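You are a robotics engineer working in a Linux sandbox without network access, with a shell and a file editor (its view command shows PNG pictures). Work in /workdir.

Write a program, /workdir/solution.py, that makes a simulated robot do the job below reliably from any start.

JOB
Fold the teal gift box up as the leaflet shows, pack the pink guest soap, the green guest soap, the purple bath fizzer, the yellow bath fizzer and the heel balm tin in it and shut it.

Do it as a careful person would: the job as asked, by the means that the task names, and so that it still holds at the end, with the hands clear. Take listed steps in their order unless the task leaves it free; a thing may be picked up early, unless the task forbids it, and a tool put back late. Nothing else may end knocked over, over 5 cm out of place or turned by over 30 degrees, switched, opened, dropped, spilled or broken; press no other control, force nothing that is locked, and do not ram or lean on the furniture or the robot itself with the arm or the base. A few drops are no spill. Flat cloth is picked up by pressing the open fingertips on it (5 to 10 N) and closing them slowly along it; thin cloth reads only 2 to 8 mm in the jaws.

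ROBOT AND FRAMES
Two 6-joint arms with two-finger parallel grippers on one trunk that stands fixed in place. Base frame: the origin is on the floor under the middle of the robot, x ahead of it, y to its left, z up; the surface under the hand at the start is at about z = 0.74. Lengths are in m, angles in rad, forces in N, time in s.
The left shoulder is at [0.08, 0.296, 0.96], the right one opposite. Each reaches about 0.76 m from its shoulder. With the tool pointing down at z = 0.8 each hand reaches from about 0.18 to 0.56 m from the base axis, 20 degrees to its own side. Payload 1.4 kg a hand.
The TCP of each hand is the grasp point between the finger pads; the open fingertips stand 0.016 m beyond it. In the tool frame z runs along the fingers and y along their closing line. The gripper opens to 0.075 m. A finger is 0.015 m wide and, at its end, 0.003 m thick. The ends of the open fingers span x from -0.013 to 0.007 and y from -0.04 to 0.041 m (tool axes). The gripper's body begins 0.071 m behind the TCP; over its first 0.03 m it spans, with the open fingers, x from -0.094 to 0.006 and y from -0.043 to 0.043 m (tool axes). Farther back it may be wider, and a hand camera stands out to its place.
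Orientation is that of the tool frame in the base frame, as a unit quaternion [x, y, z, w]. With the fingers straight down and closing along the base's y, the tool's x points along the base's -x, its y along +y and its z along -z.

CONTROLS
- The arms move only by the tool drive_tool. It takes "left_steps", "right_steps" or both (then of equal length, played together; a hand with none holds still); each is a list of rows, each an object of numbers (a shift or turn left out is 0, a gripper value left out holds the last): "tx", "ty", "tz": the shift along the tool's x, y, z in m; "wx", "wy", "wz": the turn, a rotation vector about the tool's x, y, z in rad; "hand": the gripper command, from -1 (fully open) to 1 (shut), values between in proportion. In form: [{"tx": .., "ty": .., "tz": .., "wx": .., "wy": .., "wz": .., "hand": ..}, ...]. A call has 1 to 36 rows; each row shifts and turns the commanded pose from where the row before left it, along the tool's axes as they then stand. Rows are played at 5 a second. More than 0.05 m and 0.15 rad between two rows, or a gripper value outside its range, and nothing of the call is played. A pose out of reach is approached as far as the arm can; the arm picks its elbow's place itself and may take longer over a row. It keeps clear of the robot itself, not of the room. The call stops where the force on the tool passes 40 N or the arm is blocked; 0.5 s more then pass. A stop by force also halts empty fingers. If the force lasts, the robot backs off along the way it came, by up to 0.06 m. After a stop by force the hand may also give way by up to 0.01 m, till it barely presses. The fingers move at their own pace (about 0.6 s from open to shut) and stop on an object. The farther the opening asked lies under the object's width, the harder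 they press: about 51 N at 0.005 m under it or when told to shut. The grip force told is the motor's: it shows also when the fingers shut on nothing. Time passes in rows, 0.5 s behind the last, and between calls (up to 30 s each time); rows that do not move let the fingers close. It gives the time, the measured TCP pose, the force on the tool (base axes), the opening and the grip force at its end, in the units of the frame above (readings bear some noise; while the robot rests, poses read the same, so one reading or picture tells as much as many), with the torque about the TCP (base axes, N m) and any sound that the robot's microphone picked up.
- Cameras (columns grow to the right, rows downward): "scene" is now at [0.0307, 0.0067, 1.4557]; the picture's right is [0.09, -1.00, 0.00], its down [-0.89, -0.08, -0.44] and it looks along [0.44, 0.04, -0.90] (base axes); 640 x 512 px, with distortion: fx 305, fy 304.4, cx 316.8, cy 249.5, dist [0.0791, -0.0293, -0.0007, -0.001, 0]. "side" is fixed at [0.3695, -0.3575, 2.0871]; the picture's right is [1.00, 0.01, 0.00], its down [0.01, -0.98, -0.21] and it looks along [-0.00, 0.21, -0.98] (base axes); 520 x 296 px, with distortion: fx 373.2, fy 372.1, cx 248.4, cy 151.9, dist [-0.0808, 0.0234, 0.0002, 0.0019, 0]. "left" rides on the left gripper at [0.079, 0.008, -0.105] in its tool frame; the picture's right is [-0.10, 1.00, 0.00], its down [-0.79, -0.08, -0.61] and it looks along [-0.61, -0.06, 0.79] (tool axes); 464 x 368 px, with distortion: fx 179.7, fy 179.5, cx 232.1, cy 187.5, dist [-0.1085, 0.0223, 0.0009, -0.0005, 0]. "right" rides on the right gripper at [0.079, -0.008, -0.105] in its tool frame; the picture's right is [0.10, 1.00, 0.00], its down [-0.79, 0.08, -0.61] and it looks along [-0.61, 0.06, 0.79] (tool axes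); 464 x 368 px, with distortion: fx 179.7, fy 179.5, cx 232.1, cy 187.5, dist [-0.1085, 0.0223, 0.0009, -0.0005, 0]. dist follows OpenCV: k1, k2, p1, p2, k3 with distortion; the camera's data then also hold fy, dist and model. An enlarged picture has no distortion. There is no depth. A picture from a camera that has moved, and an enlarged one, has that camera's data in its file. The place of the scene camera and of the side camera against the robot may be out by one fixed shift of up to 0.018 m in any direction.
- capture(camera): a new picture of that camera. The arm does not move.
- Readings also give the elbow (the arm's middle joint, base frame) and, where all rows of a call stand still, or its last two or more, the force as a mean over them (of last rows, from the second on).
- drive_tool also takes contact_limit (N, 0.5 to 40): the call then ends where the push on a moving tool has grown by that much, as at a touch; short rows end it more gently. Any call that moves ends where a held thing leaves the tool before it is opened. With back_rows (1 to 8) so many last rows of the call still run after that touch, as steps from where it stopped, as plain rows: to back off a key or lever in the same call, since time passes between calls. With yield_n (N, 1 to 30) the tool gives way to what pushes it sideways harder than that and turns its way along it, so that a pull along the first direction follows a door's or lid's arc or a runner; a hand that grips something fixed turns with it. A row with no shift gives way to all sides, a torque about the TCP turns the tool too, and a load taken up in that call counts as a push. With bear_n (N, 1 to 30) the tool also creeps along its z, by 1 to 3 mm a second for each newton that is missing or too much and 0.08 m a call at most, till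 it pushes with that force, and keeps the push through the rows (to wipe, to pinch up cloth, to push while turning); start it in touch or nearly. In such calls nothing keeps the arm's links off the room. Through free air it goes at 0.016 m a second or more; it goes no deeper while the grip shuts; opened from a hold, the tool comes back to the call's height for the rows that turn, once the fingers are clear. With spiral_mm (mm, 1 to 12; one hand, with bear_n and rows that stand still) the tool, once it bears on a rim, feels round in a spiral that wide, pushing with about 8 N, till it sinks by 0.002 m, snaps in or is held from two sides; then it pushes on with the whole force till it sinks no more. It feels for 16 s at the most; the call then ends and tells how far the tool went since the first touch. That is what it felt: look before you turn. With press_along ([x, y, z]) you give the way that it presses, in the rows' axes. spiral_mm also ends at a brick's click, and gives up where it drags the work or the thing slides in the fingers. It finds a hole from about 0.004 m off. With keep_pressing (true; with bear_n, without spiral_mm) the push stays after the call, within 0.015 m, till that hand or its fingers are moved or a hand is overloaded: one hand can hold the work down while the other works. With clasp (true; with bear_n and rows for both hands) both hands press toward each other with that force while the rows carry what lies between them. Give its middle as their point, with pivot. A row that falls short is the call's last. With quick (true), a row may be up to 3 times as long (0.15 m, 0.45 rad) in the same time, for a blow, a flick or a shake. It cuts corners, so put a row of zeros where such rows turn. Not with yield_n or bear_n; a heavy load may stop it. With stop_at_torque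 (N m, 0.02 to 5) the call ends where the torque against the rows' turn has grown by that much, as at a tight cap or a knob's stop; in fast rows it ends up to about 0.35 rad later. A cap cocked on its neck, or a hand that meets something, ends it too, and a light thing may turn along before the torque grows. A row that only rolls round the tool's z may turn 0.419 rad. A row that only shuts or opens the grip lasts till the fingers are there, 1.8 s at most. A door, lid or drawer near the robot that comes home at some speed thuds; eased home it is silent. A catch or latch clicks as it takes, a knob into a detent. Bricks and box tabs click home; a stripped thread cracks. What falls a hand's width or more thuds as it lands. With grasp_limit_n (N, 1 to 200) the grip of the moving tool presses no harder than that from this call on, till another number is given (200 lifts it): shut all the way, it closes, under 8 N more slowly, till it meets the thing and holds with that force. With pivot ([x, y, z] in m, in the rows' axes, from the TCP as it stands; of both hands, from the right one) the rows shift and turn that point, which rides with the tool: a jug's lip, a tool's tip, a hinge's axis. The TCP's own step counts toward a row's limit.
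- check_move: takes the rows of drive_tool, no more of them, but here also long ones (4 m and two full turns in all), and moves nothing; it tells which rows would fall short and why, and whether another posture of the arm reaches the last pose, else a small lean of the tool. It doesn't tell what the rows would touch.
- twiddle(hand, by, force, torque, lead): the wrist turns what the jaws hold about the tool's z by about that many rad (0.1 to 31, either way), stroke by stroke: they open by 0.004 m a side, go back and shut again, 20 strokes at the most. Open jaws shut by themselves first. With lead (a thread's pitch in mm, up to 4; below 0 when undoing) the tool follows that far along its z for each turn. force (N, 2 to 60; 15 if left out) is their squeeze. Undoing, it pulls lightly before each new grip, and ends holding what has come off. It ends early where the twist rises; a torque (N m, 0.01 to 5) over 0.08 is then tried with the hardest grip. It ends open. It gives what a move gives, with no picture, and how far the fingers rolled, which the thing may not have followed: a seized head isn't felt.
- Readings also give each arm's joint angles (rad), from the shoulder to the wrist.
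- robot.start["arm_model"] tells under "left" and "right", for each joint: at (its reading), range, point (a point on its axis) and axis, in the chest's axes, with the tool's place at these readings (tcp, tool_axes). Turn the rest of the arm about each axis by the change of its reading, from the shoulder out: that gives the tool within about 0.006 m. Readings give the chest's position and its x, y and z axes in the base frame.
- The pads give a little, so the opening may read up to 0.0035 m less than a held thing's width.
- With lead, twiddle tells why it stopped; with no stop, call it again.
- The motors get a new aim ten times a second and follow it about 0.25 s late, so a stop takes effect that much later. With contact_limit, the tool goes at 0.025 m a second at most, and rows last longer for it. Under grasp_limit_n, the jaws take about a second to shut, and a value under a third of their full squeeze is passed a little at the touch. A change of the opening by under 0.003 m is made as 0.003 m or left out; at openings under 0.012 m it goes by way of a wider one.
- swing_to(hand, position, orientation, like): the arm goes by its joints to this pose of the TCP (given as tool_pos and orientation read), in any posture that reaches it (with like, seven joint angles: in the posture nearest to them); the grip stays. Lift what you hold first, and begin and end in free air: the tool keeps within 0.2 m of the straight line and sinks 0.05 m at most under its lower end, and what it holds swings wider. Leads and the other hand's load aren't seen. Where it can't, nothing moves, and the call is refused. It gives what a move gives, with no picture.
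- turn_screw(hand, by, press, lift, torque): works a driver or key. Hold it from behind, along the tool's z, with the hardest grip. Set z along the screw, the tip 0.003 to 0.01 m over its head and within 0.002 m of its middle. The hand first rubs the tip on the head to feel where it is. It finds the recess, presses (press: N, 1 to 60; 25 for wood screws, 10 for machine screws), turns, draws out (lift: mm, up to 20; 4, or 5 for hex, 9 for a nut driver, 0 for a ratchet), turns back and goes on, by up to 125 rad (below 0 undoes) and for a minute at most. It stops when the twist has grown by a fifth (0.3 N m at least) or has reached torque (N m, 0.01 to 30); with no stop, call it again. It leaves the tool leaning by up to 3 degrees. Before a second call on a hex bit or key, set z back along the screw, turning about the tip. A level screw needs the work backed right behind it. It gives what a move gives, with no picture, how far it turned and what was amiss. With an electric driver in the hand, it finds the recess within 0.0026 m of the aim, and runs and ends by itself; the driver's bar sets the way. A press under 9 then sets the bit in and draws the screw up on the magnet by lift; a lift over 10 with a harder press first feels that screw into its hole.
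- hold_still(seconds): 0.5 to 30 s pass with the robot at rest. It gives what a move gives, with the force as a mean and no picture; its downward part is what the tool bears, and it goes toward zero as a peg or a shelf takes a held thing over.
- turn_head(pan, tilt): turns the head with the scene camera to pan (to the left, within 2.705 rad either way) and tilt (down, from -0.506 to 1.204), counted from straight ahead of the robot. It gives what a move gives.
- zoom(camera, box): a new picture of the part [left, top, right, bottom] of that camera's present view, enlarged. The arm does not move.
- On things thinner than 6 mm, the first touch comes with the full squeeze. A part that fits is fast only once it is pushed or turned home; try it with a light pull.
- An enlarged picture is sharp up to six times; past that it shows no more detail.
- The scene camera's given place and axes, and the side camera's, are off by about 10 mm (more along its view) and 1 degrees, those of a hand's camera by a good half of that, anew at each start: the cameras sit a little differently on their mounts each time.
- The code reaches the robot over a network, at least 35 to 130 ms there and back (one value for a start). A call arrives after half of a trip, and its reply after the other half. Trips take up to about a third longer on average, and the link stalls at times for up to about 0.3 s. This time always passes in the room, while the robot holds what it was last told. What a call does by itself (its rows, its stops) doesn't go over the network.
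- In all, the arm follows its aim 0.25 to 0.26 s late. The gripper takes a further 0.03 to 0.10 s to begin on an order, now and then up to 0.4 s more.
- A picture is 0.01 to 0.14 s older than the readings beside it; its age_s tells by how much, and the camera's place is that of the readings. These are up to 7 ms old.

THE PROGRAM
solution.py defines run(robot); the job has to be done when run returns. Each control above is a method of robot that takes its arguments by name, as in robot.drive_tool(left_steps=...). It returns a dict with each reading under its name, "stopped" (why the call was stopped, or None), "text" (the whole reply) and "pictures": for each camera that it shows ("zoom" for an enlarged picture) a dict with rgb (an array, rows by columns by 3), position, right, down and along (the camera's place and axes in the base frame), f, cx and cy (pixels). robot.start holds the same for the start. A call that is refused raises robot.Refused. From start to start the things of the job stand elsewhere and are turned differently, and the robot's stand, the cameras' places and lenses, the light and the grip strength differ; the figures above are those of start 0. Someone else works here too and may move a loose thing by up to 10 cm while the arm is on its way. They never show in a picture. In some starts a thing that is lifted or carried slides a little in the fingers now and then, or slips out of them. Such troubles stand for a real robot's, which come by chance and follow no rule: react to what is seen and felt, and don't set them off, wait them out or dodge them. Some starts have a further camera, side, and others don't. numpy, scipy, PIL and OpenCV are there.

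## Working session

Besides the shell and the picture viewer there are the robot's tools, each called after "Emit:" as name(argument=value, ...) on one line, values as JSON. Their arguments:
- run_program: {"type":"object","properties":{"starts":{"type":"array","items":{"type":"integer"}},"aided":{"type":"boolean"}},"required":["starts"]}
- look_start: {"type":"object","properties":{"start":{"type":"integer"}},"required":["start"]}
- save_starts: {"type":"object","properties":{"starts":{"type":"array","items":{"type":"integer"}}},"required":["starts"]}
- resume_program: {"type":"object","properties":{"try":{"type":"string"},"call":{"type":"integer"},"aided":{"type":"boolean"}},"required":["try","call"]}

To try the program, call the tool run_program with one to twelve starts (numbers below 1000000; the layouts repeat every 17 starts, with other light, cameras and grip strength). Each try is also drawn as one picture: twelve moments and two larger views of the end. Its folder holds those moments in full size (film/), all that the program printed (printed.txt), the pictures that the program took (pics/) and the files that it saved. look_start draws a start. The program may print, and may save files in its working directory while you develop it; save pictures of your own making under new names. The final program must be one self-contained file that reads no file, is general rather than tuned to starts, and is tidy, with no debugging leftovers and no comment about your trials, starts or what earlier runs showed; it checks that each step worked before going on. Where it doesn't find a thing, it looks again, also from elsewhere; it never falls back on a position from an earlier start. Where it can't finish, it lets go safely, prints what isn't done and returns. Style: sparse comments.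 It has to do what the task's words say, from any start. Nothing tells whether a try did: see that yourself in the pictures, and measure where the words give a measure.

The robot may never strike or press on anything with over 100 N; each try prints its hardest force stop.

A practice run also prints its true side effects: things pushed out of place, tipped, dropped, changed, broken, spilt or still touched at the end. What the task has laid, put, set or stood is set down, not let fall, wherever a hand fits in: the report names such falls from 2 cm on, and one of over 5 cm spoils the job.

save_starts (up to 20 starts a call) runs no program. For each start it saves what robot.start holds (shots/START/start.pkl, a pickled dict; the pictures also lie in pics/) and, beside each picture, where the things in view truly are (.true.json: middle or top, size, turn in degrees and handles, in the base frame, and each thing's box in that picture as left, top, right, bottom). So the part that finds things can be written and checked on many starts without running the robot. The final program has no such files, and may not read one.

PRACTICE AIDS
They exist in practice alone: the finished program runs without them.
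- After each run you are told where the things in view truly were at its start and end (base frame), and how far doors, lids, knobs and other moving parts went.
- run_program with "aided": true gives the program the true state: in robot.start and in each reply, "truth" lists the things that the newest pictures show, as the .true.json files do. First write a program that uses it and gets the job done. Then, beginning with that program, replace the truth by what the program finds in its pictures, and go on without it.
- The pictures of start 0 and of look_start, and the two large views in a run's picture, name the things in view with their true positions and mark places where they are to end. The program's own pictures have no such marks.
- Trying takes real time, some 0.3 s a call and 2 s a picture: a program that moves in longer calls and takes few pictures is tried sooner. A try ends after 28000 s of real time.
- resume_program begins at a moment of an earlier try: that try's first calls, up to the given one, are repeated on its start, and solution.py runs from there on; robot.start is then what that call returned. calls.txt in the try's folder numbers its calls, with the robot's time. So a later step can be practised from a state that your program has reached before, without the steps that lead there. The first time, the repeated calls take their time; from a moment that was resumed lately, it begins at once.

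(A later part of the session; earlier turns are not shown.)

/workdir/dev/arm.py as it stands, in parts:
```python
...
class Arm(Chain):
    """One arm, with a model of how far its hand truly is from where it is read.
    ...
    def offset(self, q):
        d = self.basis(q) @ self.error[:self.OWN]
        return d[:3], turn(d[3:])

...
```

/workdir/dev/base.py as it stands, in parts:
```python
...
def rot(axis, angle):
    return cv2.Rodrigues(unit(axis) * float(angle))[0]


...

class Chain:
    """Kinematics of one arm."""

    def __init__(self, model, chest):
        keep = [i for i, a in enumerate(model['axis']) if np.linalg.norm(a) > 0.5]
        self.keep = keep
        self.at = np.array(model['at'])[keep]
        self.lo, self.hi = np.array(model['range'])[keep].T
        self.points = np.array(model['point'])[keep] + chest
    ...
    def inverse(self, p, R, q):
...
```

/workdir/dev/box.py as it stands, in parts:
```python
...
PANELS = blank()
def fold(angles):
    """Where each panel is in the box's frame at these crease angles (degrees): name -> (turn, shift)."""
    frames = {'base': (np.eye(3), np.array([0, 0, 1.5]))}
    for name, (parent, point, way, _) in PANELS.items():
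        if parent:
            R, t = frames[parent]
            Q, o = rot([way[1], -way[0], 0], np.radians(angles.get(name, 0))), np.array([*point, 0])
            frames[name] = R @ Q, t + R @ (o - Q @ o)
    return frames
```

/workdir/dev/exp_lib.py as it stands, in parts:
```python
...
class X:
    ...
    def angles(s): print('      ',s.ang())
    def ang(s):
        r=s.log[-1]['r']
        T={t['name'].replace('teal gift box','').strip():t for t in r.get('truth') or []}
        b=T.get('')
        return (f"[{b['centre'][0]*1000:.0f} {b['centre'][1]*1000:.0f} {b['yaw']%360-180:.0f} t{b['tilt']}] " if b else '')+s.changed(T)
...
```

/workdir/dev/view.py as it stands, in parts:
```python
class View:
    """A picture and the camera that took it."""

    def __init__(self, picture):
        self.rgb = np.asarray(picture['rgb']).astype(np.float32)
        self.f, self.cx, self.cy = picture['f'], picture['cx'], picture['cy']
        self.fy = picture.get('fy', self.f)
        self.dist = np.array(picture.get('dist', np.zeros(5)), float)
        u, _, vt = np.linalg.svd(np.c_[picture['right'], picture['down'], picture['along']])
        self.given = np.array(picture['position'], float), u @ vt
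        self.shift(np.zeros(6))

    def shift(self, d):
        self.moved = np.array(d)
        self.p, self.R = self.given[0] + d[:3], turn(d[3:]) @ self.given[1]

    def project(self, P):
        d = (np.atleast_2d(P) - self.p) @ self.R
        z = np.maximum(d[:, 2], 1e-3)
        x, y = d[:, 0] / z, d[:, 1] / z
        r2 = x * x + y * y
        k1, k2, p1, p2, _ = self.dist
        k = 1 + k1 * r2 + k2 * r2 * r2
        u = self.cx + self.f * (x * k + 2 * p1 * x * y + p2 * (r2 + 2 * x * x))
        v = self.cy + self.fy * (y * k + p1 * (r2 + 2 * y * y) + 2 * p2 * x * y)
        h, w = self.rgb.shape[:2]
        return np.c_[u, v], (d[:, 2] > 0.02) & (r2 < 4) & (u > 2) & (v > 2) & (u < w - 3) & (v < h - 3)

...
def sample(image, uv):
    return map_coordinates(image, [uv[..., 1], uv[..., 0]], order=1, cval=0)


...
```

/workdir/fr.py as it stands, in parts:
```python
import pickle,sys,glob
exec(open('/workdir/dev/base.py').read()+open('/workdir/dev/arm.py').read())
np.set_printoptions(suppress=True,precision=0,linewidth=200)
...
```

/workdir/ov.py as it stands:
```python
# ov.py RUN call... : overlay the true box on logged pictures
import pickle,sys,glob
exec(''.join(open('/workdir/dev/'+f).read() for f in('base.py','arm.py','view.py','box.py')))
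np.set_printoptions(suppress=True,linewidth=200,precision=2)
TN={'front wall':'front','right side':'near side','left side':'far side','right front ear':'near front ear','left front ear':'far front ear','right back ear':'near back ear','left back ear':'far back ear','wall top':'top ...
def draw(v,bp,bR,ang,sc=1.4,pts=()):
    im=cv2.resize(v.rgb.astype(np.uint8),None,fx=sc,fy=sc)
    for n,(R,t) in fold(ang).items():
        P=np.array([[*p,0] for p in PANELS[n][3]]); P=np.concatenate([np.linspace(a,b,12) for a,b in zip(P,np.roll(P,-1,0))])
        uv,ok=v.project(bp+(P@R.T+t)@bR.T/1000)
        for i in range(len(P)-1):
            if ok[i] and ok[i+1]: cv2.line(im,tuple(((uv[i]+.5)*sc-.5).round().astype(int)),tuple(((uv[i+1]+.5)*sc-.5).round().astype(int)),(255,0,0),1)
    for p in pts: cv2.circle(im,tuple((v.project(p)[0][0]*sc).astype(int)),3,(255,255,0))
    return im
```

View /tmp/m.png

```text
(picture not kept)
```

```bash
cd /workdir && cat > t2.py <<'E'
import pickle,json,glob,sys
exec(open('dev/base.py').read()+open('dev/view.py').read()+open('dev/box.py').read())
np.set_printoptions(precision=2,suppress=True,linewidth=200)
for k in sorted(int(d.split('/')[1]) for d in glob.glob('shots/*')):
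    st=pickle.load(open(f'shots/{k}/start.pkl','rb')); v=View(st['pictures']['scene']); im=cv2.blur(v.rgb,(3,3))
    e=(im[...,2]-im[...,0])/(im[...,2]+im[...,0]+10); c=np.s_[180:330,150:520]
    t=e[c]>0.2; w=e[c]<-0.12; u=v.project([[0.13,0.1,0.74],[0.13,-0.1,0.74]])[0].astype(int)
    print(k,'teal',np.median(im[c][t],0),round(np.median(e[c][t]),2),'wood',np.median(im[c][w],0),np.percentile(e[c][w],[10,50,90]),'plate',im[u[0,1],u[0,0]],e[u[:,1],u[:,0]],st['head pan, tilt'],st['left_tool_pos'],st['right_tool_pos'])
E
python t2.py
```

```text
0 teal [ 84.11 175.22 167.67] 0.31 wood [243.78 202.   142.67] [-0.28 -0.25 -0.2 ] plate [36.44 35.22 33.  ] [-0.04 -0.02] [0.087, 1.112] [0.3158, 0.236, 1.0103] [0.327, -0.0736, 0.9524]
1 teal [ 72.11 150.56 150.67] 0.33 wood [198.   163.44 120.22] [-0.26 -0.24 -0.2 ] plate [43.78 41.11 43.44] [-0.    0.03] [-0.344, 1.04] [0.3673, 0.4633, 0.9524] [0.3667, -0.2768, 0.952]
2 teal [ 84.   181.44 180.56] 0.35 wood [229.67 200.67 148.33] [-0.23 -0.21 -0.18] plate [37.33 38.33 38.67] [0.02 0.04] [-0.333, 1.021] [0.344, 0.1928, 0.9525] [0.3148, -0.1122, 0.9528]
3 teal [ 68.33 140.78 132.89] 0.3 wood [192.33 157.22 108.78] [-0.3  -0.28 -0.17] plate [37.22 35.56 34.56] [-0.03 -0.02] [-0.087, 1.066] [0.3059, 0.1326, 1.0071] [0.2612, -0.0839, 0.9911]
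4 teal [ 82.89 172.44 170.33] 0.33 wood [228.56 188.67 138.33] [-0.26 -0.24 -0.21] plate [36.11 34.11 35.  ] [-0.01 -0.01] [0.0, 1.07] [0.3368, 0.2081, 0.952] [0.3139, -0.1125, 0.9526]
5 teal [ 54.67 125.78 131.44] 0.39 wood [160.67 140.56 107.11] [-0.21 -0.19 -0.17] plate [34.   36.22 40.44] [0.08 0.06] [-0.428, 1.1] [0.3251, 0.073, 0.9541] [0.3553, -0.2355, 0.9534]
6 teal [ 56.56 116.33 113.11] 0.32 wood [183.78 151.22 106.89] [-0.27 -0.25 -0.16] plate [30.44 29.33 28.78] [-0.02  0.01] [-0.099, 1.04] [0.3205, 0.2296, 1.0242] [0.2543, -0.0915, 0.9948]
7 teal [ 66.89 144.33 150.67] 0.37 wood [205.78 175.33 135.  ] [-0.21 -0.2  -0.18] plate [36.78 36.89 41.33] [0.05 0.06] [-0.112, 1.037] [0.3197, 0.2331, 0.9823] [0.2661, -0.0733, 1.0187]
8 teal [ 66.22 144.33 151.  ] 0.37 wood [180.11 154.94 119.44] [-0.22 -0.2  -0.17] plate [36.78 37.11 41.67] [0.06 0.05] [-0.325, 1.108] [0.3256, 0.0805, 0.952] [0.3201, -0.2309, 0.9984]
9 teal [ 76.67 161.22 161.33] 0.34 wood [224.67 191.67 141.33] [-0.24 -0.22 -0.2 ] plate [37.89 37.67 40.33] [0.03 0.03] [0.075, 1.033] [0.3794, 0.266, 0.9512] [0.2677, -0.0583, 0.9819]
10 teal [ 73.56 159.67 159.89] 0.35 wood [196.39 168.44 123.44] [-0.24 -0.22 -0.2 ] plate [37.56 39.22 42.67] [0.06 0.05] [-0.531, 1.124] [0.3486, 0.498, 0.952] [0.3272, -0.2216, 0.9524]
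11 teal [ 74.22 157.   157.78] 0.34 wood [207.33 172.22 127.33] [-0.26 -0.23 -0.19] plate [36.11 35.56 38.22] [0.03 0.02] [0.293, 1.129] [0.3315, 0.2182, 1.0026] [0.2733, -0.0171, 0.9522]
12 teal [ 69.56 146.   146.78] 0.34 wood [182.11 151.56 110.56] [-0.25 -0.24 -0.19] plate [35.44 35.   37.33] [0.02 0.01] [-0.468, 1.121] [0.279, 0.4394, 0.9526] [0.3274, -0.22, 0.9846]
13 teal [ 60.78 132.   130.  ] 0.34 wood [171.78 143.56 101.33] [-0.27 -0.25 -0.18] plate [31.89 31.   32.56] [0.01 0.01] [-0.131, 1.168] [0.3103, 0.1231, 0.9529] [0.26, -0.0795, 1.0011]
14 teal [ 74.11 154.56 158.33] 0.34 wood [212.67 174.44 131.33] [-0.25 -0.23 -0.19] plate [41.22 39.22 42.67] [0.02 0.02] [-0.115, 1.115] [0.3027, 0.1439, 1.0141] [0.3022, -0.1416, 1.0054]
15 teal [ 74.89 157.78 159.33] 0.34 wood [206.22 171.89 128.11] [-0.25 -0.23 -0.19] plate [35.22 33.22 36.22] [ 0.01 -0.  ] [-0.04, 1.11] [0.3229, 0.2307, 1.0079] [0.3198, -0.1012, 0.9527]
16 teal [ 67.44 152.44 156.89] 0.38 wood [176.33 155.22 115.  ] [-0.22 -0.2  -0.17] plate [32.   34.11 37.33] [0.07 0.06] [-0.297, 1.108] [0.324, 0.0778, 0.9542] [0.2545, -0.097, 1.0053]
```

```bash
cd /workdir && python - <<'E'
base=open('dev/base.py').read()
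head='''"""Folds the teal gift box, packs the five bath treats in it and shuts it.

Arms and cameras are reckoned in metres and radians, the work in millimetres and degrees. The box's
frame lies under the middle of its base, X away from the robot and Y toward the front wall."""
import re
from typing import NamedTuple

import cv2
import numpy as np
from scipy.ndimage import map_coordinates
from scipy.optimize import least_squares
from scipy.spatial.transform import Rotation as Rot

HANDS = ('left', 'right')
TABLE = 0.74
TIP = np.array([0.001, 0.0, 0.016])
EX, EY, EZ = np.eye(3)


class Snag(Exception):
    """A move did not go through; the step may be tried again."""


class Stuck(Exception):
    """The job cannot go on."""


def unit(v):
    v = np.asarray(v, float)
    return v / np.linalg.norm(v)


def cos(degrees):
    return np.cos(np.radians(degrees))


def sin(degrees):
    return np.sin(np.radians(degrees))


def turn(vector):
    return cv2.Rodrigues(np.array(vector, float))[0]


def about(axis, degrees):
    return turn(unit(axis) * np.radians(degrees))


def rotvec(R):
    return Rot.from_matrix(R).as_rotvec()


def tool(toward=0, lean=0, camera=180):
    """A hand that points down with its camera on one bearing, then leans its fingers toward another."""
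    return about([sin(toward), -cos(toward), 0], lean) @ about(EZ, camera) @ np.diag([1.0, -1.0, -1.0])


class Frame:
    """A place and bearing on the table."""

    def __init__(self, x=0.0, y=0.0, yaw=0.0):
        self.at, self.yaw, self.R = np.array([x, y, 0.0]), yaw, about(EZ, yaw)

    def world(self, points):
        return (np.asarray(points, float) @ self.R.T + self.at) / 1000 + TABLE * EZ

    def local(self, points):
        return ((points - TABLE * EZ) * 1000 - self.at) @ self.R

    def moved(self, x, y, yaw=0.0):
        return Frame(*(self.at + self.R @ [x, y, 0])[:2], self.yaw + yaw)

    def apart(self, other):
        """How far the two differ at the worst, within 150 mm of their middles."""
        return np.linalg.norm(self.at - other.at) + 150 * abs(np.radians(self.yaw - other.yaw))


ROOM = Frame()


'''
open('src/10_geometry.py','w').write(head+base[base.index('class Chain'):])
open('src/20_arm.py','w').write(open('dev/arm.py').read())
open('src/30_view.py','w').write(open('dev/view.py').read())
box=open('dev/box.py').read().replace("rot([way[1], -way[0], 0], np.radians(angles.get(name, 0)))","about([way[1], -way[0], 0], angles.get(name, 0))")
box+='''

def edges():
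    """Every edge of every panel: its panel, its ends, the way out across it, and whether it is cut or creased."""
    for name, (*_, outline) in PANELS.items():
        creases = [(o, way) for n, (parent, o, way, _) in PANELS.items() if parent and name in (n, parent)]
        ring = np.array(outline, float)
        sense = np.sign(cv2.contourArea(ring.astype(np.float32), True))
        for a, b in zip(ring, np.roll(ring, -1, 0)):
            cut = all(abs((a - o) @ way) + abs((b - o) @ way) > 4 for o, way in creases)
            yield name, np.r_[a, 0], np.r_[b, 0], sense * unit([b[1] - a[1], a[0] - b[0], 0]), cut


FACES = [(name, np.array([(x, y, 1.5 * s) for x, y in panel[3]]), s * EZ, True)
         for name, panel in PANELS.items() for s in (1, -1)]
FACES += [(name, np.array([a, b, b, a]) + np.outer([-1.5, -1.5, 1.5, 1.5], EZ), out, not cut)
          for name, a, b, out, cut in edges()]


def render(view, frame, angles):
    """Which pixels of an enlarged picture the box would make teal; its cut edges are not."""
    B, o = view.R.T @ frame.R, view.R.T @ (frame.world([0, 0, 0]) - view.p) * 1000
    placed = {name: (B @ R, B @ t + o) for name, (R, t) in fold(angles).items()}
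    h, w = view.rgb.shape[:2]
    nearness, teal = np.zeros((2, h, w), np.float32)
    us, vs = np.float32((np.arange(w) - view.cx) / view.f), np.float32((np.arange(h) - view.cy) / view.f)
    for name, corners, normal, printed in FACES:
        R, t = placed[name]
        P, n = corners @ R.T + t, R @ normal
        if n @ P[0] > -1:
            continue
        uv = P[:, :2] / P[:, 2:] * view.f + (view.cx, view.cy)
        (u0, v0), (u1, v1) = np.maximum(uv.min(0), 0).astype(int), np.minimum(uv.max(0) + 2, (w, h)).astype(int)
        if u1 <= u0 or v1 <= v0:
            continue
        mask = np.zeros((v1 - v0, u1 - u0), np.uint8)
        cv2.fillPoly(mask, [np.rint((uv - (u0, v0)) * 16).astype(np.int32)], 1, shift=4)
        a, b, c = np.float32(n / (n @ P[0]))
        own, others = (a * us[u0:u1] + (b * vs[v0:v1] + c)[:, None]) * mask, nearness[v0:v1, u0:u1]
        teal[v0:v1, u0:u1][own > others] = printed
        np.maximum(others, own, out=others)
    return teal


class BoxFit:
    """Fits the box's place and the angles of its loose creases to an enlarged picture.

    Grey pixels, as those of the arms, count neither for nor against the box."""

    def __init__(self, view, frame, angles, loose=()):
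        self.view, self.first, self.fixed, self.loose = view, frame, angles, list(loose)
        hue = view.blueness()
        self.teal = np.clip((hue + 0.1) / 0.3, 0, 1)
        grey = cv2.morphologyEx(np.uint8((hue > -0.1) & (hue < 0.16)), cv2.MORPH_OPEN, np.ones((4, 4), np.uint8))
        self.known = 1 - np.float32(cv2.dilate(grey, np.ones((7, 7), np.uint8)))
        self.x = np.array([0.0] * 3 + [angles.get(name, 0) for name in self.loose])
        self.lever = np.array([1, 1, 2.6] + [3 if name in ('back', 'lid') else 0.7 for name in self.loose])
        self.doubt = {}

    def state(self, x=None):
        x = self.x if x is None else x
        return self.first.moved(*x[:3]), {**self.fixed, **dict(zip(self.loose, x[3:]))}

    def residual(self, x, blur):
        wrong = (render(self.view, *self.state(x)) - self.teal) * self.known
        small = cv2.resize(wrong, None, fx=1 / blur, fy=1 / blur, interpolation=cv2.INTER_AREA)
        return cv2.GaussianBlur(small, (0, 0), 1).ravel()

    def scan(self, name, low, high):
        i = 3 + self.loose.index(name)
        trials = np.tile(self.x, (int((high - low) * self.lever[i] / 3) + 2, 1))
        trials[1:, i] = np.linspace(low, high, len(trials) - 1)
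        self.x = min(trials, key=lambda x: np.square(self.residual(x, 2)).sum())

    def refine(self, blurs, count=None):
        n = count or len(self.x)
        pixel = 1000 * np.linalg.norm(self.first.world([0, 0, 0]) - self.view.p) / self.view.f
        for blur in blurs:
            steps = np.diag(0.7 * blur * pixel / self.lever)[:n]
            r = self.residual(self.x, blur)
            J = np.array([self.residual(self.x + d, blur) - self.residual(self.x - d, blur) for d in steps]) / 2
            spread = np.linalg.inv(J @ J.T + 0.02 * np.eye(n))
            change = np.clip(spread @ (J @ r), -4, 4) @ steps
            self.x = min((self.x - k * change for k in (0, 0.5, 1, 1.6, 3)),
                         key=lambda x: np.square(self.residual(x, blur)).sum())
        self.doubt = dict(zip(['x', 'y', 'yaw'] + self.loose, np.sqrt(np.diag(spread)) @ steps))

    def misfit(self):
        """The share of the box's picture that the fit gets plainly wrong."""
        drawn = render(self.view, *self.state())
        near = cv2.dilate(drawn, np.ones((21, 21), np.uint8))
        wrong = cv2.erode(np.uint8(abs(drawn - self.teal) * self.known * near > 0.7), np.ones((4, 4), np.uint8))
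        return wrong.sum() / ((drawn * self.known).sum() + 1)
'''
open('src/40_box.py','w').write(box)
v=open('src/30_view.py').read()
v=v.replace('''    def project(self, P):''','''    def blueness(self):
        """About 0.35 on teal, 0 on grey and -0.23 on wood."""
        red, blue = self.rgb[..., 0], self.rgb[..., 2]
        return (blue - red) / (blue + red + 10)

    def project(self, P):''').replace("def __init__(self, picture):\n        self.rgb = np.asarray(picture['rgb']).astype(np.float32)","def __init__(self, picture, balance=1.0):\n        self.rgb = np.float32(np.asarray(picture['rgb']) * balance)")
open('src/30_view.py','w').write(v)
E
cat > t3.py <<'E'
import pickle,sys,time,glob
exec(''.join(open(f).read() for f in sorted(glob.glob('src/[1-4]*.py'))))
from ov import TN
np.set_printoptions(precision=1,suppress=True,linewidth=200)
cv2.setNumThreads(1)
Z=pickle.load(open('/tmp/zooms.pkl','rb')); rng=np.random.default_rng(0)
sh=lambda n:''.join(w[0] for w in n.split()) if ' ' in n else n
for o in Z[int(sys.argv[1])::int(sys.argv[2])]:
    v=View(o['pic'],np.array([.97,1,1.04])); v.shift(o['fix']); T=o['truth']
    if '' not in o['fresh']: continue
    b=T['']; ang={TN[k]:t['now'] for k,t in T.items() if 'now' in t}
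    locked=int(o['run'])>=73
    if locked: ang={**{k:89.5 for k in('front','top','inner','far side','near side','far front ear','near front ear')},**ang}
    loose=[k for k in ang if ang[k]>5 and not(locked and k in('front','top','inner','far side','near side','far front ear','near front ear'))]
    F=Frame(b['centre'][0]*1000,b['centre'][1]*1000,b['yaw']%360-180)
    t=time.time()
    f=BoxFit(v,F.moved(*rng.normal(0,[6,6,3])),{k:a+rng.normal(0,2 if k in('back','lid') else 4)*(k in loose) for k,a in ang.items()},loose)
    f.refine((16,8,8),3); f.refine((4,2,2))
    G,A=f.state()
    print(o['run'],o['n'],np.r_[(G.at-F.at)[:2],G.yaw-F.yaw],f'{f.doubt["x"]:.1f} {f.doubt["y"]:.1f} mis {f.misfit():.3f} {time.time()-t:.1f}s',' '.join(f'{sh(k)}{ang[k]:.0f}:{A[k]-ang[k]:+.0f}({f.doubt[k]:.0f})' for k in loose))
E
OMP_NUM_THREADS=1 python t3.py 0 3
```

```text
050 236 [ 0.6 -5.  -1.5] 0.1 0.2 mis 0.015 0.6s inner76:+3(1) top32:+9(1) front52:-7(0) nfe80:-8(0) ns79:-1(0) fs80:+4(0) nw79:-2(8) nbe79:+5(0) fbe76:+6(0)
053 57 [-0.1 -0.5 -0.2] 0.1 0.2 mis 0.003 0.3s fs86:+4(7)
053 90 [1.4 0.1 0.4] 0.1 0.3 mis 0.004 0.4s fs86:-7(2) ns84:-1(0) ffe77:+2(0) inner46:+2(0)
053 108 [ 1.1 -1.3 -0. ] 0.1 0.2 mis 0.001 0.5s fbe83:+4(1) fs86:+0(0) nbe82:-1(1) ns85:-1(0) ffe77:+0(0) inner45:-0(0) nfe85:+1(1)
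055 110 [  1.3 -18.3  -0.6] 0.2 0.2 mis 0.033 0.4s nbe82:-2(8) ns85:-1(0) fbe83:+6(8) nfe85:+5(0) fs86:+1(0)
056 58 [ 0.3 -0.3 -0.3] 0.1 0.2 mis 0.003 0.3s fs83:-3(7)
058 135 [ 1.1 -1.6 -0.6] 0.2 0.3 mis 0.002 0.5s inner116:-1(7) top42:+9(7) nbe82:+0(1) front89:+0(1) ns88:-1(0) fbe83:+1(9) nfe90:+5(2) fs80:+1(9) ffe90:-2(9)
059 90 [ 1.4 -3.5 -0.3] 0.1 0.3 mis 0.004 0.4s ns84:-1(0) fs86:-3(2) inner45:-3(0) ffe77:-2(0)
059 108 [ 1.2 -0.9  0.7] 0.1 0.2 mis 0.001 0.5s ns85:+0(0) nbe80:-0(1) nfe85:+1(1) fs86:-0(1) fbe77:-1(2) inner45:+1(0) ffe77:+1(0)
060 73 [ 0.4 -1.3  0.1] 0.1 0.1 mis 0.011 0.3s ns84:+0(0) fs85:-4(0)
063 86 [ 1.4 -2.4  0.3] 0.1 0.2 mis 0.004 0.4s ns84:-1(0) fs86:+0(1) inner20:-3(1) ffe74:-1(0)
063 104 [ 1.3 -0.4  0.4] 0.1 0.2 mis 0.002 0.5s ns85:+0(0) nbe85:-1(1) nfe86:-6(1) fs86:+1(0) fbe82:-2(1) inner20:+2(1) ffe74:+1(0)
064 135 [ 1.6 -2.  -0.3] 0.2 0.3 mis 0.004 0.5s inner107:+11(2) front91:+1(1) nbe85:+2(1) nfe102:+9(4) fbe82:-8(9) ns86:-1(0) ffe120:-1(9) fs79:-4(9)
065 88 [ 1.8 -2.1  0.5] 0.2 0.4 mis 0.004 0.4s ns84:-1(0) fs86:-17(1) inner19:-3(1) ffe55:+6(1)
065 106 [ 1.  -0.   0.3] 0.1 0.2 mis 0.002 0.5s ns85:-1(0) nbe75:+1(1) nfe85:+1(1) fs86:-1(0) fbe72:+0(1) inner19:+2(1) ffe56:+5(0)
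066 80 [ 0.1 -0.6  0.2] 0.4 0.4 mis 0.003 0.3s ns84:+2(6) fs82:-1(0) inner19:+0(1)
066 98 [ 1.8 -0.2 -0.3] 0.1 0.3 mis 0.000 0.4s ns84:-1(0) nfe88:+5(7) fs83:+4(3) fbe62:-8(1) inner19:-4(7) ffe60:-5(7)
066 134 [ 0.5 -0.1 -0.3] 0.2 0.3 mis 0.005 0.5s ns66:+1(0) nbe86:-1(1) nfe143:+1(1) front52:+1(1) fs72:+1(9) fbe62:+4(9) inner23:+5(2) top148:-8(3) ffe143:+3(9)
067 86 [ 1.5 -2.9  0.2] 0.1 0.2 mis 0.003 0.4s ns84:-1(0) fs85:-0(2) inner20:-5(1) ffe84:+4(0)
067 104 [ 1.2 -1.2  0.7] 0.1 0.2 mis 0.001 0.5s ns85:-0(0) nbe86:+0(1) nfe87:+1(1) fs86:+0(0) fbe86:-1(9) inner20:-2(1) ffe84:+1(0)
069 134 [-0.4 -1.9 -0.2] 0.2 0.3 mis 0.020 0.5s inner43:+8(2) front59:-0(0) top60:-4(1) nfe87:+2(9) nbe86:+0(1) fbe80:-18(5) ffe86:+3(9) ns85:+1(0)
073 152 [ 1.   1.1 -0.6] 0.2 0.3 mis 0.002 0.3s nbe86:-2(6) fbe81:-1(0)
074 169 [0.4 0.3 0.3] 0.2 0.1 mis 0.000 0.3s nbe86:-2(0) fbe81:-0(7) fw95:-1(1)
075 220 [ 0.6 -0.2  0.4] 0.1 0.2 mis 0.000 0.4s flap86:-1(0) nw96:-1(0) fw76:+0(1) nbe86:+0(1) fbe81:+0(0)
075 239 [3.4 8.3 5.9] 0.2 0.3 mis 0.013 0.4s flap85:-14(1) nw90:-15(1) fw95:-12(11) nbe89:-5(1) fbe86:-14(1)
076 239 [3.6 6.  6.1] 0.1 0.2 mis 0.029 0.4s nw90:-3(0) flap85:-10(1) fbe86:-12(1)
076 253 [ 1.   0.3 -0.1] 0.1 0.2 mis 0.000 0.5s nw90:-4(7) flap5:+4(1) fbe86:+3(7) lid88:+0(0) fw94:+2(7) back90:-1(0) nbe90:+3(6)
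077 260 [ 0.4 -0.6 -0.1] 0.1 0.1 mis 0.040 0.5s fw95:-0(2) flap69:+5(7) fbe81:+0(0) nw96:+0(7) nbe78:-0(0)
077 272 [3.3 3.  3.1] 0.1 0.2 mis 0.093 0.5s fw95:+4(10) lid27:+4(0) flap70:-4(1) fbe86:-6(1) nw90:+4(0) nbe86:+0(1)
078 262 [ 0.3  2.4 -0. ] 0.1 0.2 mis 0.050 0.3s flap69:-5(1) nw96:-0(0) fw95:+1(0)
078 290 [11.7 24.9 30.9] 0.2 0.3 mis 0.297 0.4s flap43:-0(12) nw90:+3(1) fw95:-4(12) nbe89:-0(12) fbe86:+3(12)
078 306 [ 1.5 -0.4  0.8] 0.1 0.1 mis 0.123 0.5s flap43:-10(7) nw89:-3(7) fw95:-23(1) nbe86:+1(2) fbe86:+0(0)
079 281 [ 1.4 -0.5  0.4] 0.1 0.2 mis 0.049 0.4s flap102:-1(1) nw96:-2(1) fw95:+2(1) nbe86:+0(1) fbe86:-1(1)
079 296 [ 0.6 -0.1 -0.2] 0.1 0.1 mis 0.086 0.5s flap132:+5(7) nw90:+1(7) fw95:+1(1) back27:+0(0) nbe86:-0(0) fbe86:+0(0)
080 296 [ 0.8 -0.4  0.1] 0.1 0.1 mis 0.029 0.5s nw90:+6(1) flap102:+1(0) fbe90:-1(7) lid43:+1(0) fw95:-9(7) back90:-1(0)
081 208 [0.5 0.1 0. ] 0.1 0.1 mis 0.000 0.4s flap60:+1(6) nw96:-7(6) fw76:-2(1) fbe81:+0(0) nbe86:-1(0)
081 232 [ 0.6 -0.3  0.3] 0.1 0.2 mis 0.022 0.4s flap60:-0(1) nw96:-0(1) fw76:+1(2) fbe86:+0(1) nbe86:-1(1)
081 245 [ 0.5 -0.4  0.7] 0.1 0.1 mis 0.018 0.5s flap60:-5(1) lid41:-2(0) nw96:+6(1) fw76:-3(8) back90:+1(0) fbe86:+3(8) nbe86:-11(0)
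082 232 [0.2 2.1 0.4] 0.1 0.3 mis 0.049 0.3s flap60:-5(1) nw96:-1(0) fw76:+1(1)
082 253 [ 1.3 -7.7  5.8] 0.1 0.2 mis 0.063 0.4s flap59:-8(1) nw96:+9(1) fw103:-24(1) fbe86:+5(1) nbe86:-8(1)
082 274 [1.4 0.1 0.5] 0.1 0.2 mis 0.001 0.5s flap129:+7(7) nw96:-1(1) lid54:+0(0) fw102:+7(1) back90:-1(0) fbe90:-6(7) nbe90:-2(7)
083 275 [ 1.4 -0.9  0.5] 0.1 0.1 mis 0.000 0.5s lid70:+0(0) flap116:+5(5) fw102:-0(7) nw96:-2(7) back90:+0(0) fbe90:-2(7) nbe90:-3(7)
084 287 [ 3.8 -0.4  0.2] 0.1 0.1 mis 0.040 0.5s back87:+1(0) flap92:+4(4) fbe89:-1(7) nbe89:-12(1) lid83:+1(0) fw102:+2(7)
084 300 [1.5 0.  0.2] 0.1 0.1 mis 0.000 0.5s back88:-0(0) flap85:+1(3) fbe90:+1(7) nbe90:-5(6) lid95:-2(1) fw102:+6(7) nw95:+1(7)
```

```bash
cd /workdir && python - <<'E'
s=open('src/40_box.py').read()
s=s.replace("a, b, c = np.float32(n / (n @ P[0]))","a, b, c = np.float32(n / (n @ P[0]) * (1 if printed else 0.998))")
s=s.replace("np.clip((hue + 0.1) / 0.3, 0, 1)","np.clip((hue + 0.13) / 0.22, 0, 1)")
a=s.index("    def refine"); b=s.index("    def misfit")
s=s[:a]+'''    def refine(self, blur, count=None):
        pixel = 1000 * np.linalg.norm(self.first.world([0, 0, 0]) - self.view.p) / self.view.f
        steps = np.diag(0.7 * blur * pixel / self.lever)[:count]
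        for _ in range(8):
            J = np.array([self.residual(self.x + d, blur) - self.residual(self.x - d, blur) for d in steps]) / 2
            spread = np.linalg.inv(J @ J.T + 0.02 * np.eye(len(steps)))
            change = np.clip(spread @ (J @ self.residual(self.x, blur)), -4, 4)
            change *= min((0, 0.5, 1, 2, 4), key=lambda k: self.cost(self.x - k * change @ steps, blur))
            self.x = self.x - change @ steps
            if abs(change).max() < 0.4:
                break
        self.doubt = dict(zip(['x', 'y', 'yaw'] + self.loose, np.sqrt(np.diag(spread)) @ steps))

'''+s[b:]
s=s.replace("    def scan(","    def cost(self, x, blur=2):\n        return np.square(self.residual(x, blur)).sum()\n\n    def scan(").replace("min(trials, key=lambda x: np.square(self.residual(x, 2)).sum())","min(trials, key=self.cost)")
open('src/40_box.py','w').write(s)
E
sed -i 's/f.refine((16,8,8),3); f.refine((4,2,2))/f.refine(16,3); f.refine(8,3); f.refine(4); f.refine(2)/' t3.py; OMP_NUM_THREADS=1 python t3.py 0 3
```

```text
050 236 [ 0.3 -8.5 -1.3] 0.1 0.2 mis 0.015 1.0s inner76:+15(1) top32:-2(1) front52:-10(0) nfe80:-22(0) ns79:-0(0) fs80:+2(0) nw79:-2(8) nbe79:+11(1) fbe76:+12(0)
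053 57 [-0.1 -0.4 -0.2] 0.1 0.3 mis 0.003 0.2s fs86:+4(7)
053 90 [ 1.2 -0.5  0.4] 0.1 0.4 mis 0.004 0.6s fs86:-10(2) ns84:-1(0) ffe77:+2(1) inner46:+1(1)
053 108 [ 0.8 -0.5 -0.1] 0.1 0.3 mis 0.001 0.8s fbe83:-1(1) fs86:-0(0) nbe82:-1(1) ns85:-0(0) ffe77:+2(0) inner45:+1(0) nfe85:+2(1)
055 110 [  0.9 -17.8  -0.7] 0.2 0.2 mis 0.031 0.5s nbe82:-2(8) ns85:-1(0) fbe83:+6(8) nfe85:+4(0) fs86:+2(0)
056 58 [ 0.5 -0.  -0.4] 0.1 0.2 mis 0.003 0.2s fs83:-3(7)
058 135 [ 0.7 -1.1 -0.4] 0.2 0.3 mis 0.002 0.5s inner116:-3(6) top42:+6(5) nbe82:-1(1) front89:-1(1) ns88:-0(0) fbe83:+1(9) nfe90:+5(2) fs80:+1(9) ffe90:-2(9)
059 90 [ 0.9 -0.9 -0.2] 0.1 0.4 mis 0.004 0.7s ns84:-1(0) fs86:-9(1) inner45:+1(1) ffe77:+2(1)
059 108 [ 1.2 -0.6  0.7] 0.2 0.2 mis 0.001 0.7s ns85:-0(0) nbe80:-1(1) nfe85:+2(1) fs86:+0(0) fbe77:-2(2) inner45:+1(0) ffe77:+1(0)
060 73 [ 0.3 -1.1  0.1] 0.2 0.1 mis 0.010 0.4s ns84:-0(0) fs85:-4(0)
063 86 [ 0.9 -2.3  0.3] 0.1 0.3 mis 0.003 0.7s ns84:-1(0) fs86:-3(1) inner20:-2(1) ffe74:-0(0)
063 104 [ 1.1 -0.5  0.3] 0.1 0.2 mis 0.001 0.8s ns85:-0(0) nbe85:-1(1) nfe86:+1(1) fs86:-0(0) fbe82:-1(1) inner20:+2(1) ffe74:+1(0)
064 135 [ 1.4 -1.5 -0.2] 0.2 0.3 mis 0.004 0.9s inner107:+11(2) front91:+0(1) nbe85:+0(1) nfe102:+12(4) fbe82:-8(9) ns86:-0(0) ffe120:-1(9) fs79:-4(9)
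065 88 [ 1.  -0.6  0.5] 0.2 0.4 mis 0.003 0.7s ns84:-1(0) fs86:-12(1) inner19:+1(1) ffe55:+5(1)
065 106 [0.8 0.7 0.2] 0.1 0.2 mis 0.001 0.7s ns85:-2(0) nbe75:-1(1) nfe85:+3(1) fs86:+0(0) fbe72:-0(1) inner19:+2(1) ffe56:+1(0)
066 80 [ 0.1 -1.   0.4] 0.4 0.4 mis 0.003 0.2s ns84:+2(6) fs82:-1(1) inner19:+1(1)
066 98 [ 1.7  0.1 -0.3] 0.2 0.3 mis 0.000 0.4s ns84:-1(0) nfe88:+5(7) fs83:-7(3) fbe62:-6(1) inner19:-4(7) ffe60:-5(7)
066 134 [ 0.8 -0.1 -0.3] 0.2 0.3 mis 0.005 0.8s ns66:+0(0) nbe86:-2(1) nfe143:+1(1) front52:+1(1) fs72:+1(9) fbe62:+4(9) inner23:-9(4) top148:+11(3) ffe143:+3(9)
067 86 [ 1.4 -2.3  0.3] 0.2 0.3 mis 0.002 0.6s ns84:-0(0) fs85:-2(1) inner20:-3(1) ffe84:+4(0)
067 104 [ 1.2 -1.5  0.6] 0.1 0.2 mis 0.001 0.8s ns85:-0(0) nbe86:+0(1) nfe87:+1(1) fs86:+0(0) fbe86:-1(9) inner20:-2(1) ffe84:-0(0)
069 134 [ 0.2 -1.3 -0.1] 0.2 0.4 mis 0.021 0.9s inner43:+11(2) front59:-0(1) top60:-3(2) nfe87:+2(9) nbe86:-1(1) fbe80:-31(7) ffe86:+3(9) ns85:+0(0)
073 152 [ 1.1  1.8 -0.8] 0.3 0.4 mis 0.002 0.4s nbe86:-2(6) fbe81:-1(0)
074 169 [0.8 0.2 0.2] 0.2 0.1 mis 0.000 0.3s nbe86:-2(0) fbe81:-0(7) fw95:+0(1)
075 220 [ 0.6 -0.1  0.3] 0.2 0.2 mis 0.000 0.4s flap86:-1(0) nw96:-1(0) fw76:+1(1) nbe86:-0(1) fbe81:+0(0)
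075 239 [3.6 6.3 5.9] 0.2 0.3 mis 0.009 0.7s flap85:-11(1) nw90:-14(1) fw95:-5(12) nbe89:-2(1) fbe86:-16(1)
076 239 [2.8 6.5 5.9] 0.1 0.2 mis 0.017 0.6s nw90:-16(0) flap85:-10(1) fbe86:-14(1)
076 253 [ 0.9  0.3 -0.1] 0.1 0.1 mis 0.000 0.7s nw90:-3(7) flap5:+5(2) fbe86:+3(7) lid88:+0(0) fw94:-1(7) back90:-1(0) nbe90:+2(7)
077 260 [ 0.3 -0.5 -0.1] 0.1 0.1 mis 0.039 0.7s fw95:+0(2) flap69:+5(7) fbe81:+1(0) nw96:+0(7) nbe78:-0(0)
077 272 [2.8 3.5 2.6] 0.1 0.2 mis 0.090 1.1s fw95:+4(10) lid27:+8(0) flap70:-11(1) fbe86:-7(1) nw90:+2(0) nbe86:-1(1)
078 262 [0.1 2.2 0. ] 0.2 0.3 mis 0.049 0.5s flap69:-5(1) nw96:-0(0) fw95:+1(0)
078 290 [ 1.  14.7 33. ] 0.2 0.3 mis 0.297 0.6s flap43:-0(12) nw90:+6(1) fw95:-4(12) nbe89:-0(12) fbe86:+3(12)
078 306 [1.3 0.2 1.2] 0.1 0.1 mis 0.112 1.2s flap43:-10(7) nw89:-3(7) fw95:-81(2) nbe86:+2(1) fbe86:-1(0)
079 281 [ 1.3 -0.4  0.3] 0.2 0.2 mis 0.047 0.4s flap102:-1(0) nw96:-1(1) fw95:+2(1) nbe86:+1(1) fbe86:-0(1)
079 296 [ 0.6  0.2 -0.1] 0.1 0.1 mis 0.083 0.7s flap132:+5(7) nw90:+2(7) fw95:-4(1) back27:-2(0) nbe86:-1(0) fbe86:-0(0)
080 296 [ 0.5 -0.1 -0.1] 0.1 0.1 mis 0.029 1.0s nw90:+4(1) flap102:-1(1) fbe90:-1(7) lid43:-0(0) fw95:-5(7) back90:-1(0)
081 208 [ 0.2 -0.1  0. ] 0.1 0.1 mis 0.000 0.8s flap60:+1(6) nw96:-7(6) fw76:-3(1) fbe81:+0(0) nbe86:-1(0)
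081 232 [ 0.5 -0.1  0.3] 0.2 0.2 mis 0.021 0.4s flap60:-1(1) nw96:-1(1) fw76:+1(1) fbe86:-0(1) nbe86:-1(1)
081 245 [ 0.9 -0.1  0.4] 0.1 0.1 mis 0.016 0.8s flap60:-2(1) lid41:-0(0) nw96:+10(1) fw76:-3(8) back90:-1(0) fbe86:+6(8) nbe86:-14(1)
082 232 [-0.1  3.3  0.4] 0.2 0.3 mis 0.048 0.4s flap60:-8(1) nw96:-1(0) fw76:+1(1)
082 253 [ 1.6 -5.6  5.9] 0.1 0.2 mis 0.063 0.7s flap59:-11(2) nw96:+8(1) fw103:-21(1) fbe86:+2(1) nbe86:-10(1)
082 274 [1.2 0.3 0.6] 0.1 0.2 mis 0.001 0.7s flap129:+7(7) nw96:+1(1) lid54:+0(0) fw102:+8(1) back90:-1(0) fbe90:-8(2) nbe90:-3(6)
083 275 [ 1.1 -0.5  0.6] 0.1 0.2 mis 0.000 0.9s lid70:-0(0) flap116:+5(7) fw102:+1(7) nw96:-2(7) back90:-1(0) fbe90:-2(7) nbe90:-4(6)
084 287 [ 3.1 -0.1  0. ] 0.1 0.1 mis 0.039 1.0s back87:-0(0) flap92:+9(4) fbe89:+3(7) nbe89:-9(6) lid83:+2(0) fw102:+2(3)
084 300 [1.2 0.1 0.1] 0.1 0.1 mis 0.000 0.5s back88:-0(0) flap85:+1(5) fbe90:+1(7) nbe90:-5(5) lid95:-2(1) fw102:+6(7) nw95:+1(7)
```

```bash
cd /workdir && cat > t4.py <<'E'
import pickle,sys,time,glob
exec(''.join(open(f).read() for f in sorted(glob.glob('src/[1-4]*.py'))))
from ov import TN
Z=pickle.load(open('/tmp/zooms.pkl','rb')); ims=[]
for key in sys.argv[1:]:
    r,n=key.split(':'); o=[z for z in Z if z['run']==r and z['n']==int(n)][0]
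    v=View(o['pic'],np.array([.97,1,1.04])); v.shift(o['fix']); T=o['truth']
    b=T['']; ang={TN[k]:t['now'] for k,t in T.items() if 'now' in t}
    if int(r)>=73: ang={**{k:89.5 for k in('front','top','inner','far side','near side','far front ear','near front ear')},**ang}
    F=Frame(b['centre'][0]*1000,b['centre'][1]*1000,b['yaw']%360-180); print(key,b['centre'],b['yaw'],b['tilt'],ang)
    f=BoxFit(v,F,ang); d=(render(v,F,ang)-f.teal)*f.known
    im=v.rgb[...,::-1]*0.6; im[...,2]+=np.clip(d,0,1)*200; im[...,1]+=np.clip(-d,0,1)*200; ims.append(np.clip(im,0,255))
cv2.imwrite('/tmp/m.png',np.vstack([np.hstack(ims[:2]),np.hstack(ims[2:4])]).astype('u1'))
E
python t4.py 063:86 082:253 082:232 067:104
```

```text
063:86 [0.391, -0.217, 0.742] -175.0 0 {'near side': 83.9, 'near back ear': -6.1, 'back': 0.0, 'near front ear': -5.7, 'front': 0.1, 'far side': 85.7, 'near wing': 0.0, 'far back ear': -9.3, 'inner': 19.7, 'top': -0.3, 'far front ear': 73.5}
082:253 [0.39, -0.087, 0.741] -180.0 0 {'front': 90.0, 'top': 90.5, 'inner': 90.1, 'far side': 89.5, 'near side': 89.3, 'far front ear': 89.5, 'near front ear': 89.6, 'flap': 58.8, 'near wing': 95.6, 'lid': -0.3, 'far wing': 102.6, 'back': 0.0, 'far back ear': 85.8, 'near back ear': 85.8}
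082:232 [0.39, -0.085, 0.741] -180.0 0 {'front': 89.4, 'top': 90.7, 'inner': 88.5, 'far side': 89.5, 'near side': 89.5, 'far front ear': 89.5, 'near front ear': 89.5, 'flap': 60.0, 'near wing': 95.6, 'lid': -0.0, 'far wing': 76.0, 'back': 0.0}
067:104 [0.379, -0.197, 0.742] 171.0 0 {'near side': 85.0, 'near back ear': 86.4, 'back': 0.0, 'near front ear': 86.6, 'front': 0.4, 'far side': 85.8, 'near wing': 0.0, 'far back ear': 85.8, 'inner': 19.9, 'top': -0.3, 'far front ear': 84.5, 'far wing': 0.1, 'lid': -0.0, 'flap': 0.1}
```

View /tmp/m.png

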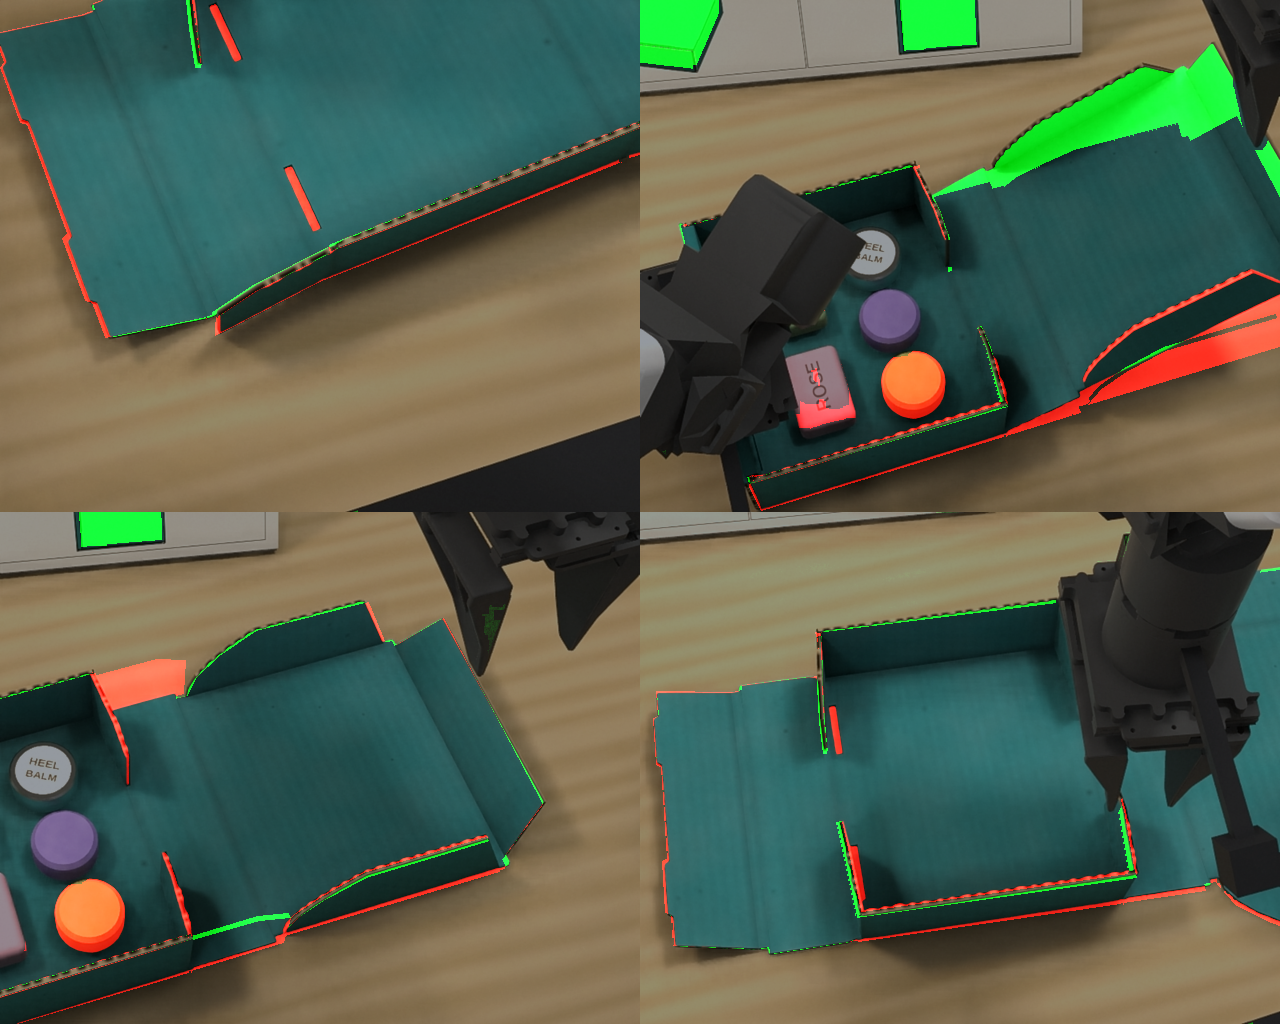

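```bash
cd /workdir && cat > t5.py <<'E'
import pickle,sys,time,glob
exec(''.join(open(f).read() for f in sorted(glob.glob('src/[1-4]*.py'))))
L=pickle.load(open(glob.glob('runs/006*/log.pkl')[0],'rb'))
e=[e for e in L if e['name']=='zoom' and e['kw']['camera']=='scene'][0]
M=pickle.load(open(glob.glob('runs/006*/mark_cal.pkl')[0],'rb'))
v=View(e['r']['pictures']['zoom']); v.shift(M['scene_fix']); F=Frame(372,-137,-9); print(M['scene_fix'],M['bp'])
X,Y=np.meshgrid(np.arange(-85,85,.25),np.arange(60,90,.25),indexing='ij')
h=sample(v.blueness(),v.project(F.world(np.c_[X.ravel(),Y.ravel(),X.ravel()*0+3]))[0]).reshape(X.shape)
for s in(1,-1):
    m=(h<0.03)&(X*s>0); print(X[m].mean(),X[m].std()*12**.5,Y[m].mean(),Y[m].std()*12**.5)
f=BoxFit(v,F,{}); f.refine(4);f.refine(2);f.refine(1); print(f.x)
st=pickle.load(open('shots/0/start.pkl','rb'))
for h in HANDS:
    a=Arm(h,st); a.error=M['arm'][h]['error']
    for p in([.385,-.1,.8],[.35,0,.8],[.45,-.05,.8]):
        d,D=a.offset(a.inverse(np.array(p),tool(),a.q)[0]); print(h,(d*1000).round(1),np.degrees(rotvec(D)).round(1))
E
python t5.py; python - <<'E'
import json,glob
for k in range(17):
    j=json.load(open(glob.glob(f'/workdir/shots/{k}/pics/*scene.true.json')[0]))
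    if k==0: print(json.dumps(j)[:900])
E
```

```text
[ 0.02143489 -0.02884131 -0.00717765  0.00840201  0.01447043 -0.00592654] [ 0.372 -0.137  0.74 ]
50.44107512060648 34.66566754871498 75.49801860785665 5.137198071533633
-50.280250726744185 35.11102112347122 75.4446765988372 4.83069740386737
[0. 0. 0.]
left [-1.5  2.9  0.5] [-0.9 -0.2 -1.8]
left [-1.4  2.6  1.9] [-1.  -0.4 -1.8]
left [-1.   3.8  1.3] [-0.9 -0.5 -1.8]
right [ 1.2 -9.8  2.3] [-1.2  3.6 -0.9]
right [  3.6 -13.1   1.3] [-2.1  3.2 -0.9]
right [  1.8 -10.5   2.2] [-1.3  3.6 -0.9]
{"time_s": 0.0, "things": [{"name": "teal gift box", "centre": [0.372, -0.137, 0.741], "size": [0.183, 0.163, 0.003], "yaw": 171.0, "tilt": 0, "foot_top_z": [0.74, 0.743], "box": [338, 222, 415, 303]}, {"name": "pink guest soap", "centre": [0.31, 0.22, 0.753], "size": [0.036, 0.054, 0.019], "yaw": -87.0, "tilt": 0, "foot_top_z": [0.744, 0.763], "box": [220, 260, 239, 282]}, {"name": "teal gift box inside", "top": [0.372, -0.139, 0.743], "size": [0.156, 0.126], "yaw": 171.0}, {"name": "green guest soap", "centre": [0.392, 0.138, 0.753], "size": [0.036, 0.054, 0.019], "yaw": -87.0, "tilt": 0, "foot_top_z": [0.744, 0.763], "box": [260, 232, 277, 253]}, {"name": "purple bath fizzer", "centre": [0.31, 0.138, 0.753], "size": [0.04, 0.04, 0.019], "yaw": -90.0, "tilt": 0, "foot_top_z": [0.744, 0.763], "box": [255, 265, 272, 282]}, {"name": "yellow bath fizzer", "centre": [0.392, 0.22, 0.753], "s
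```

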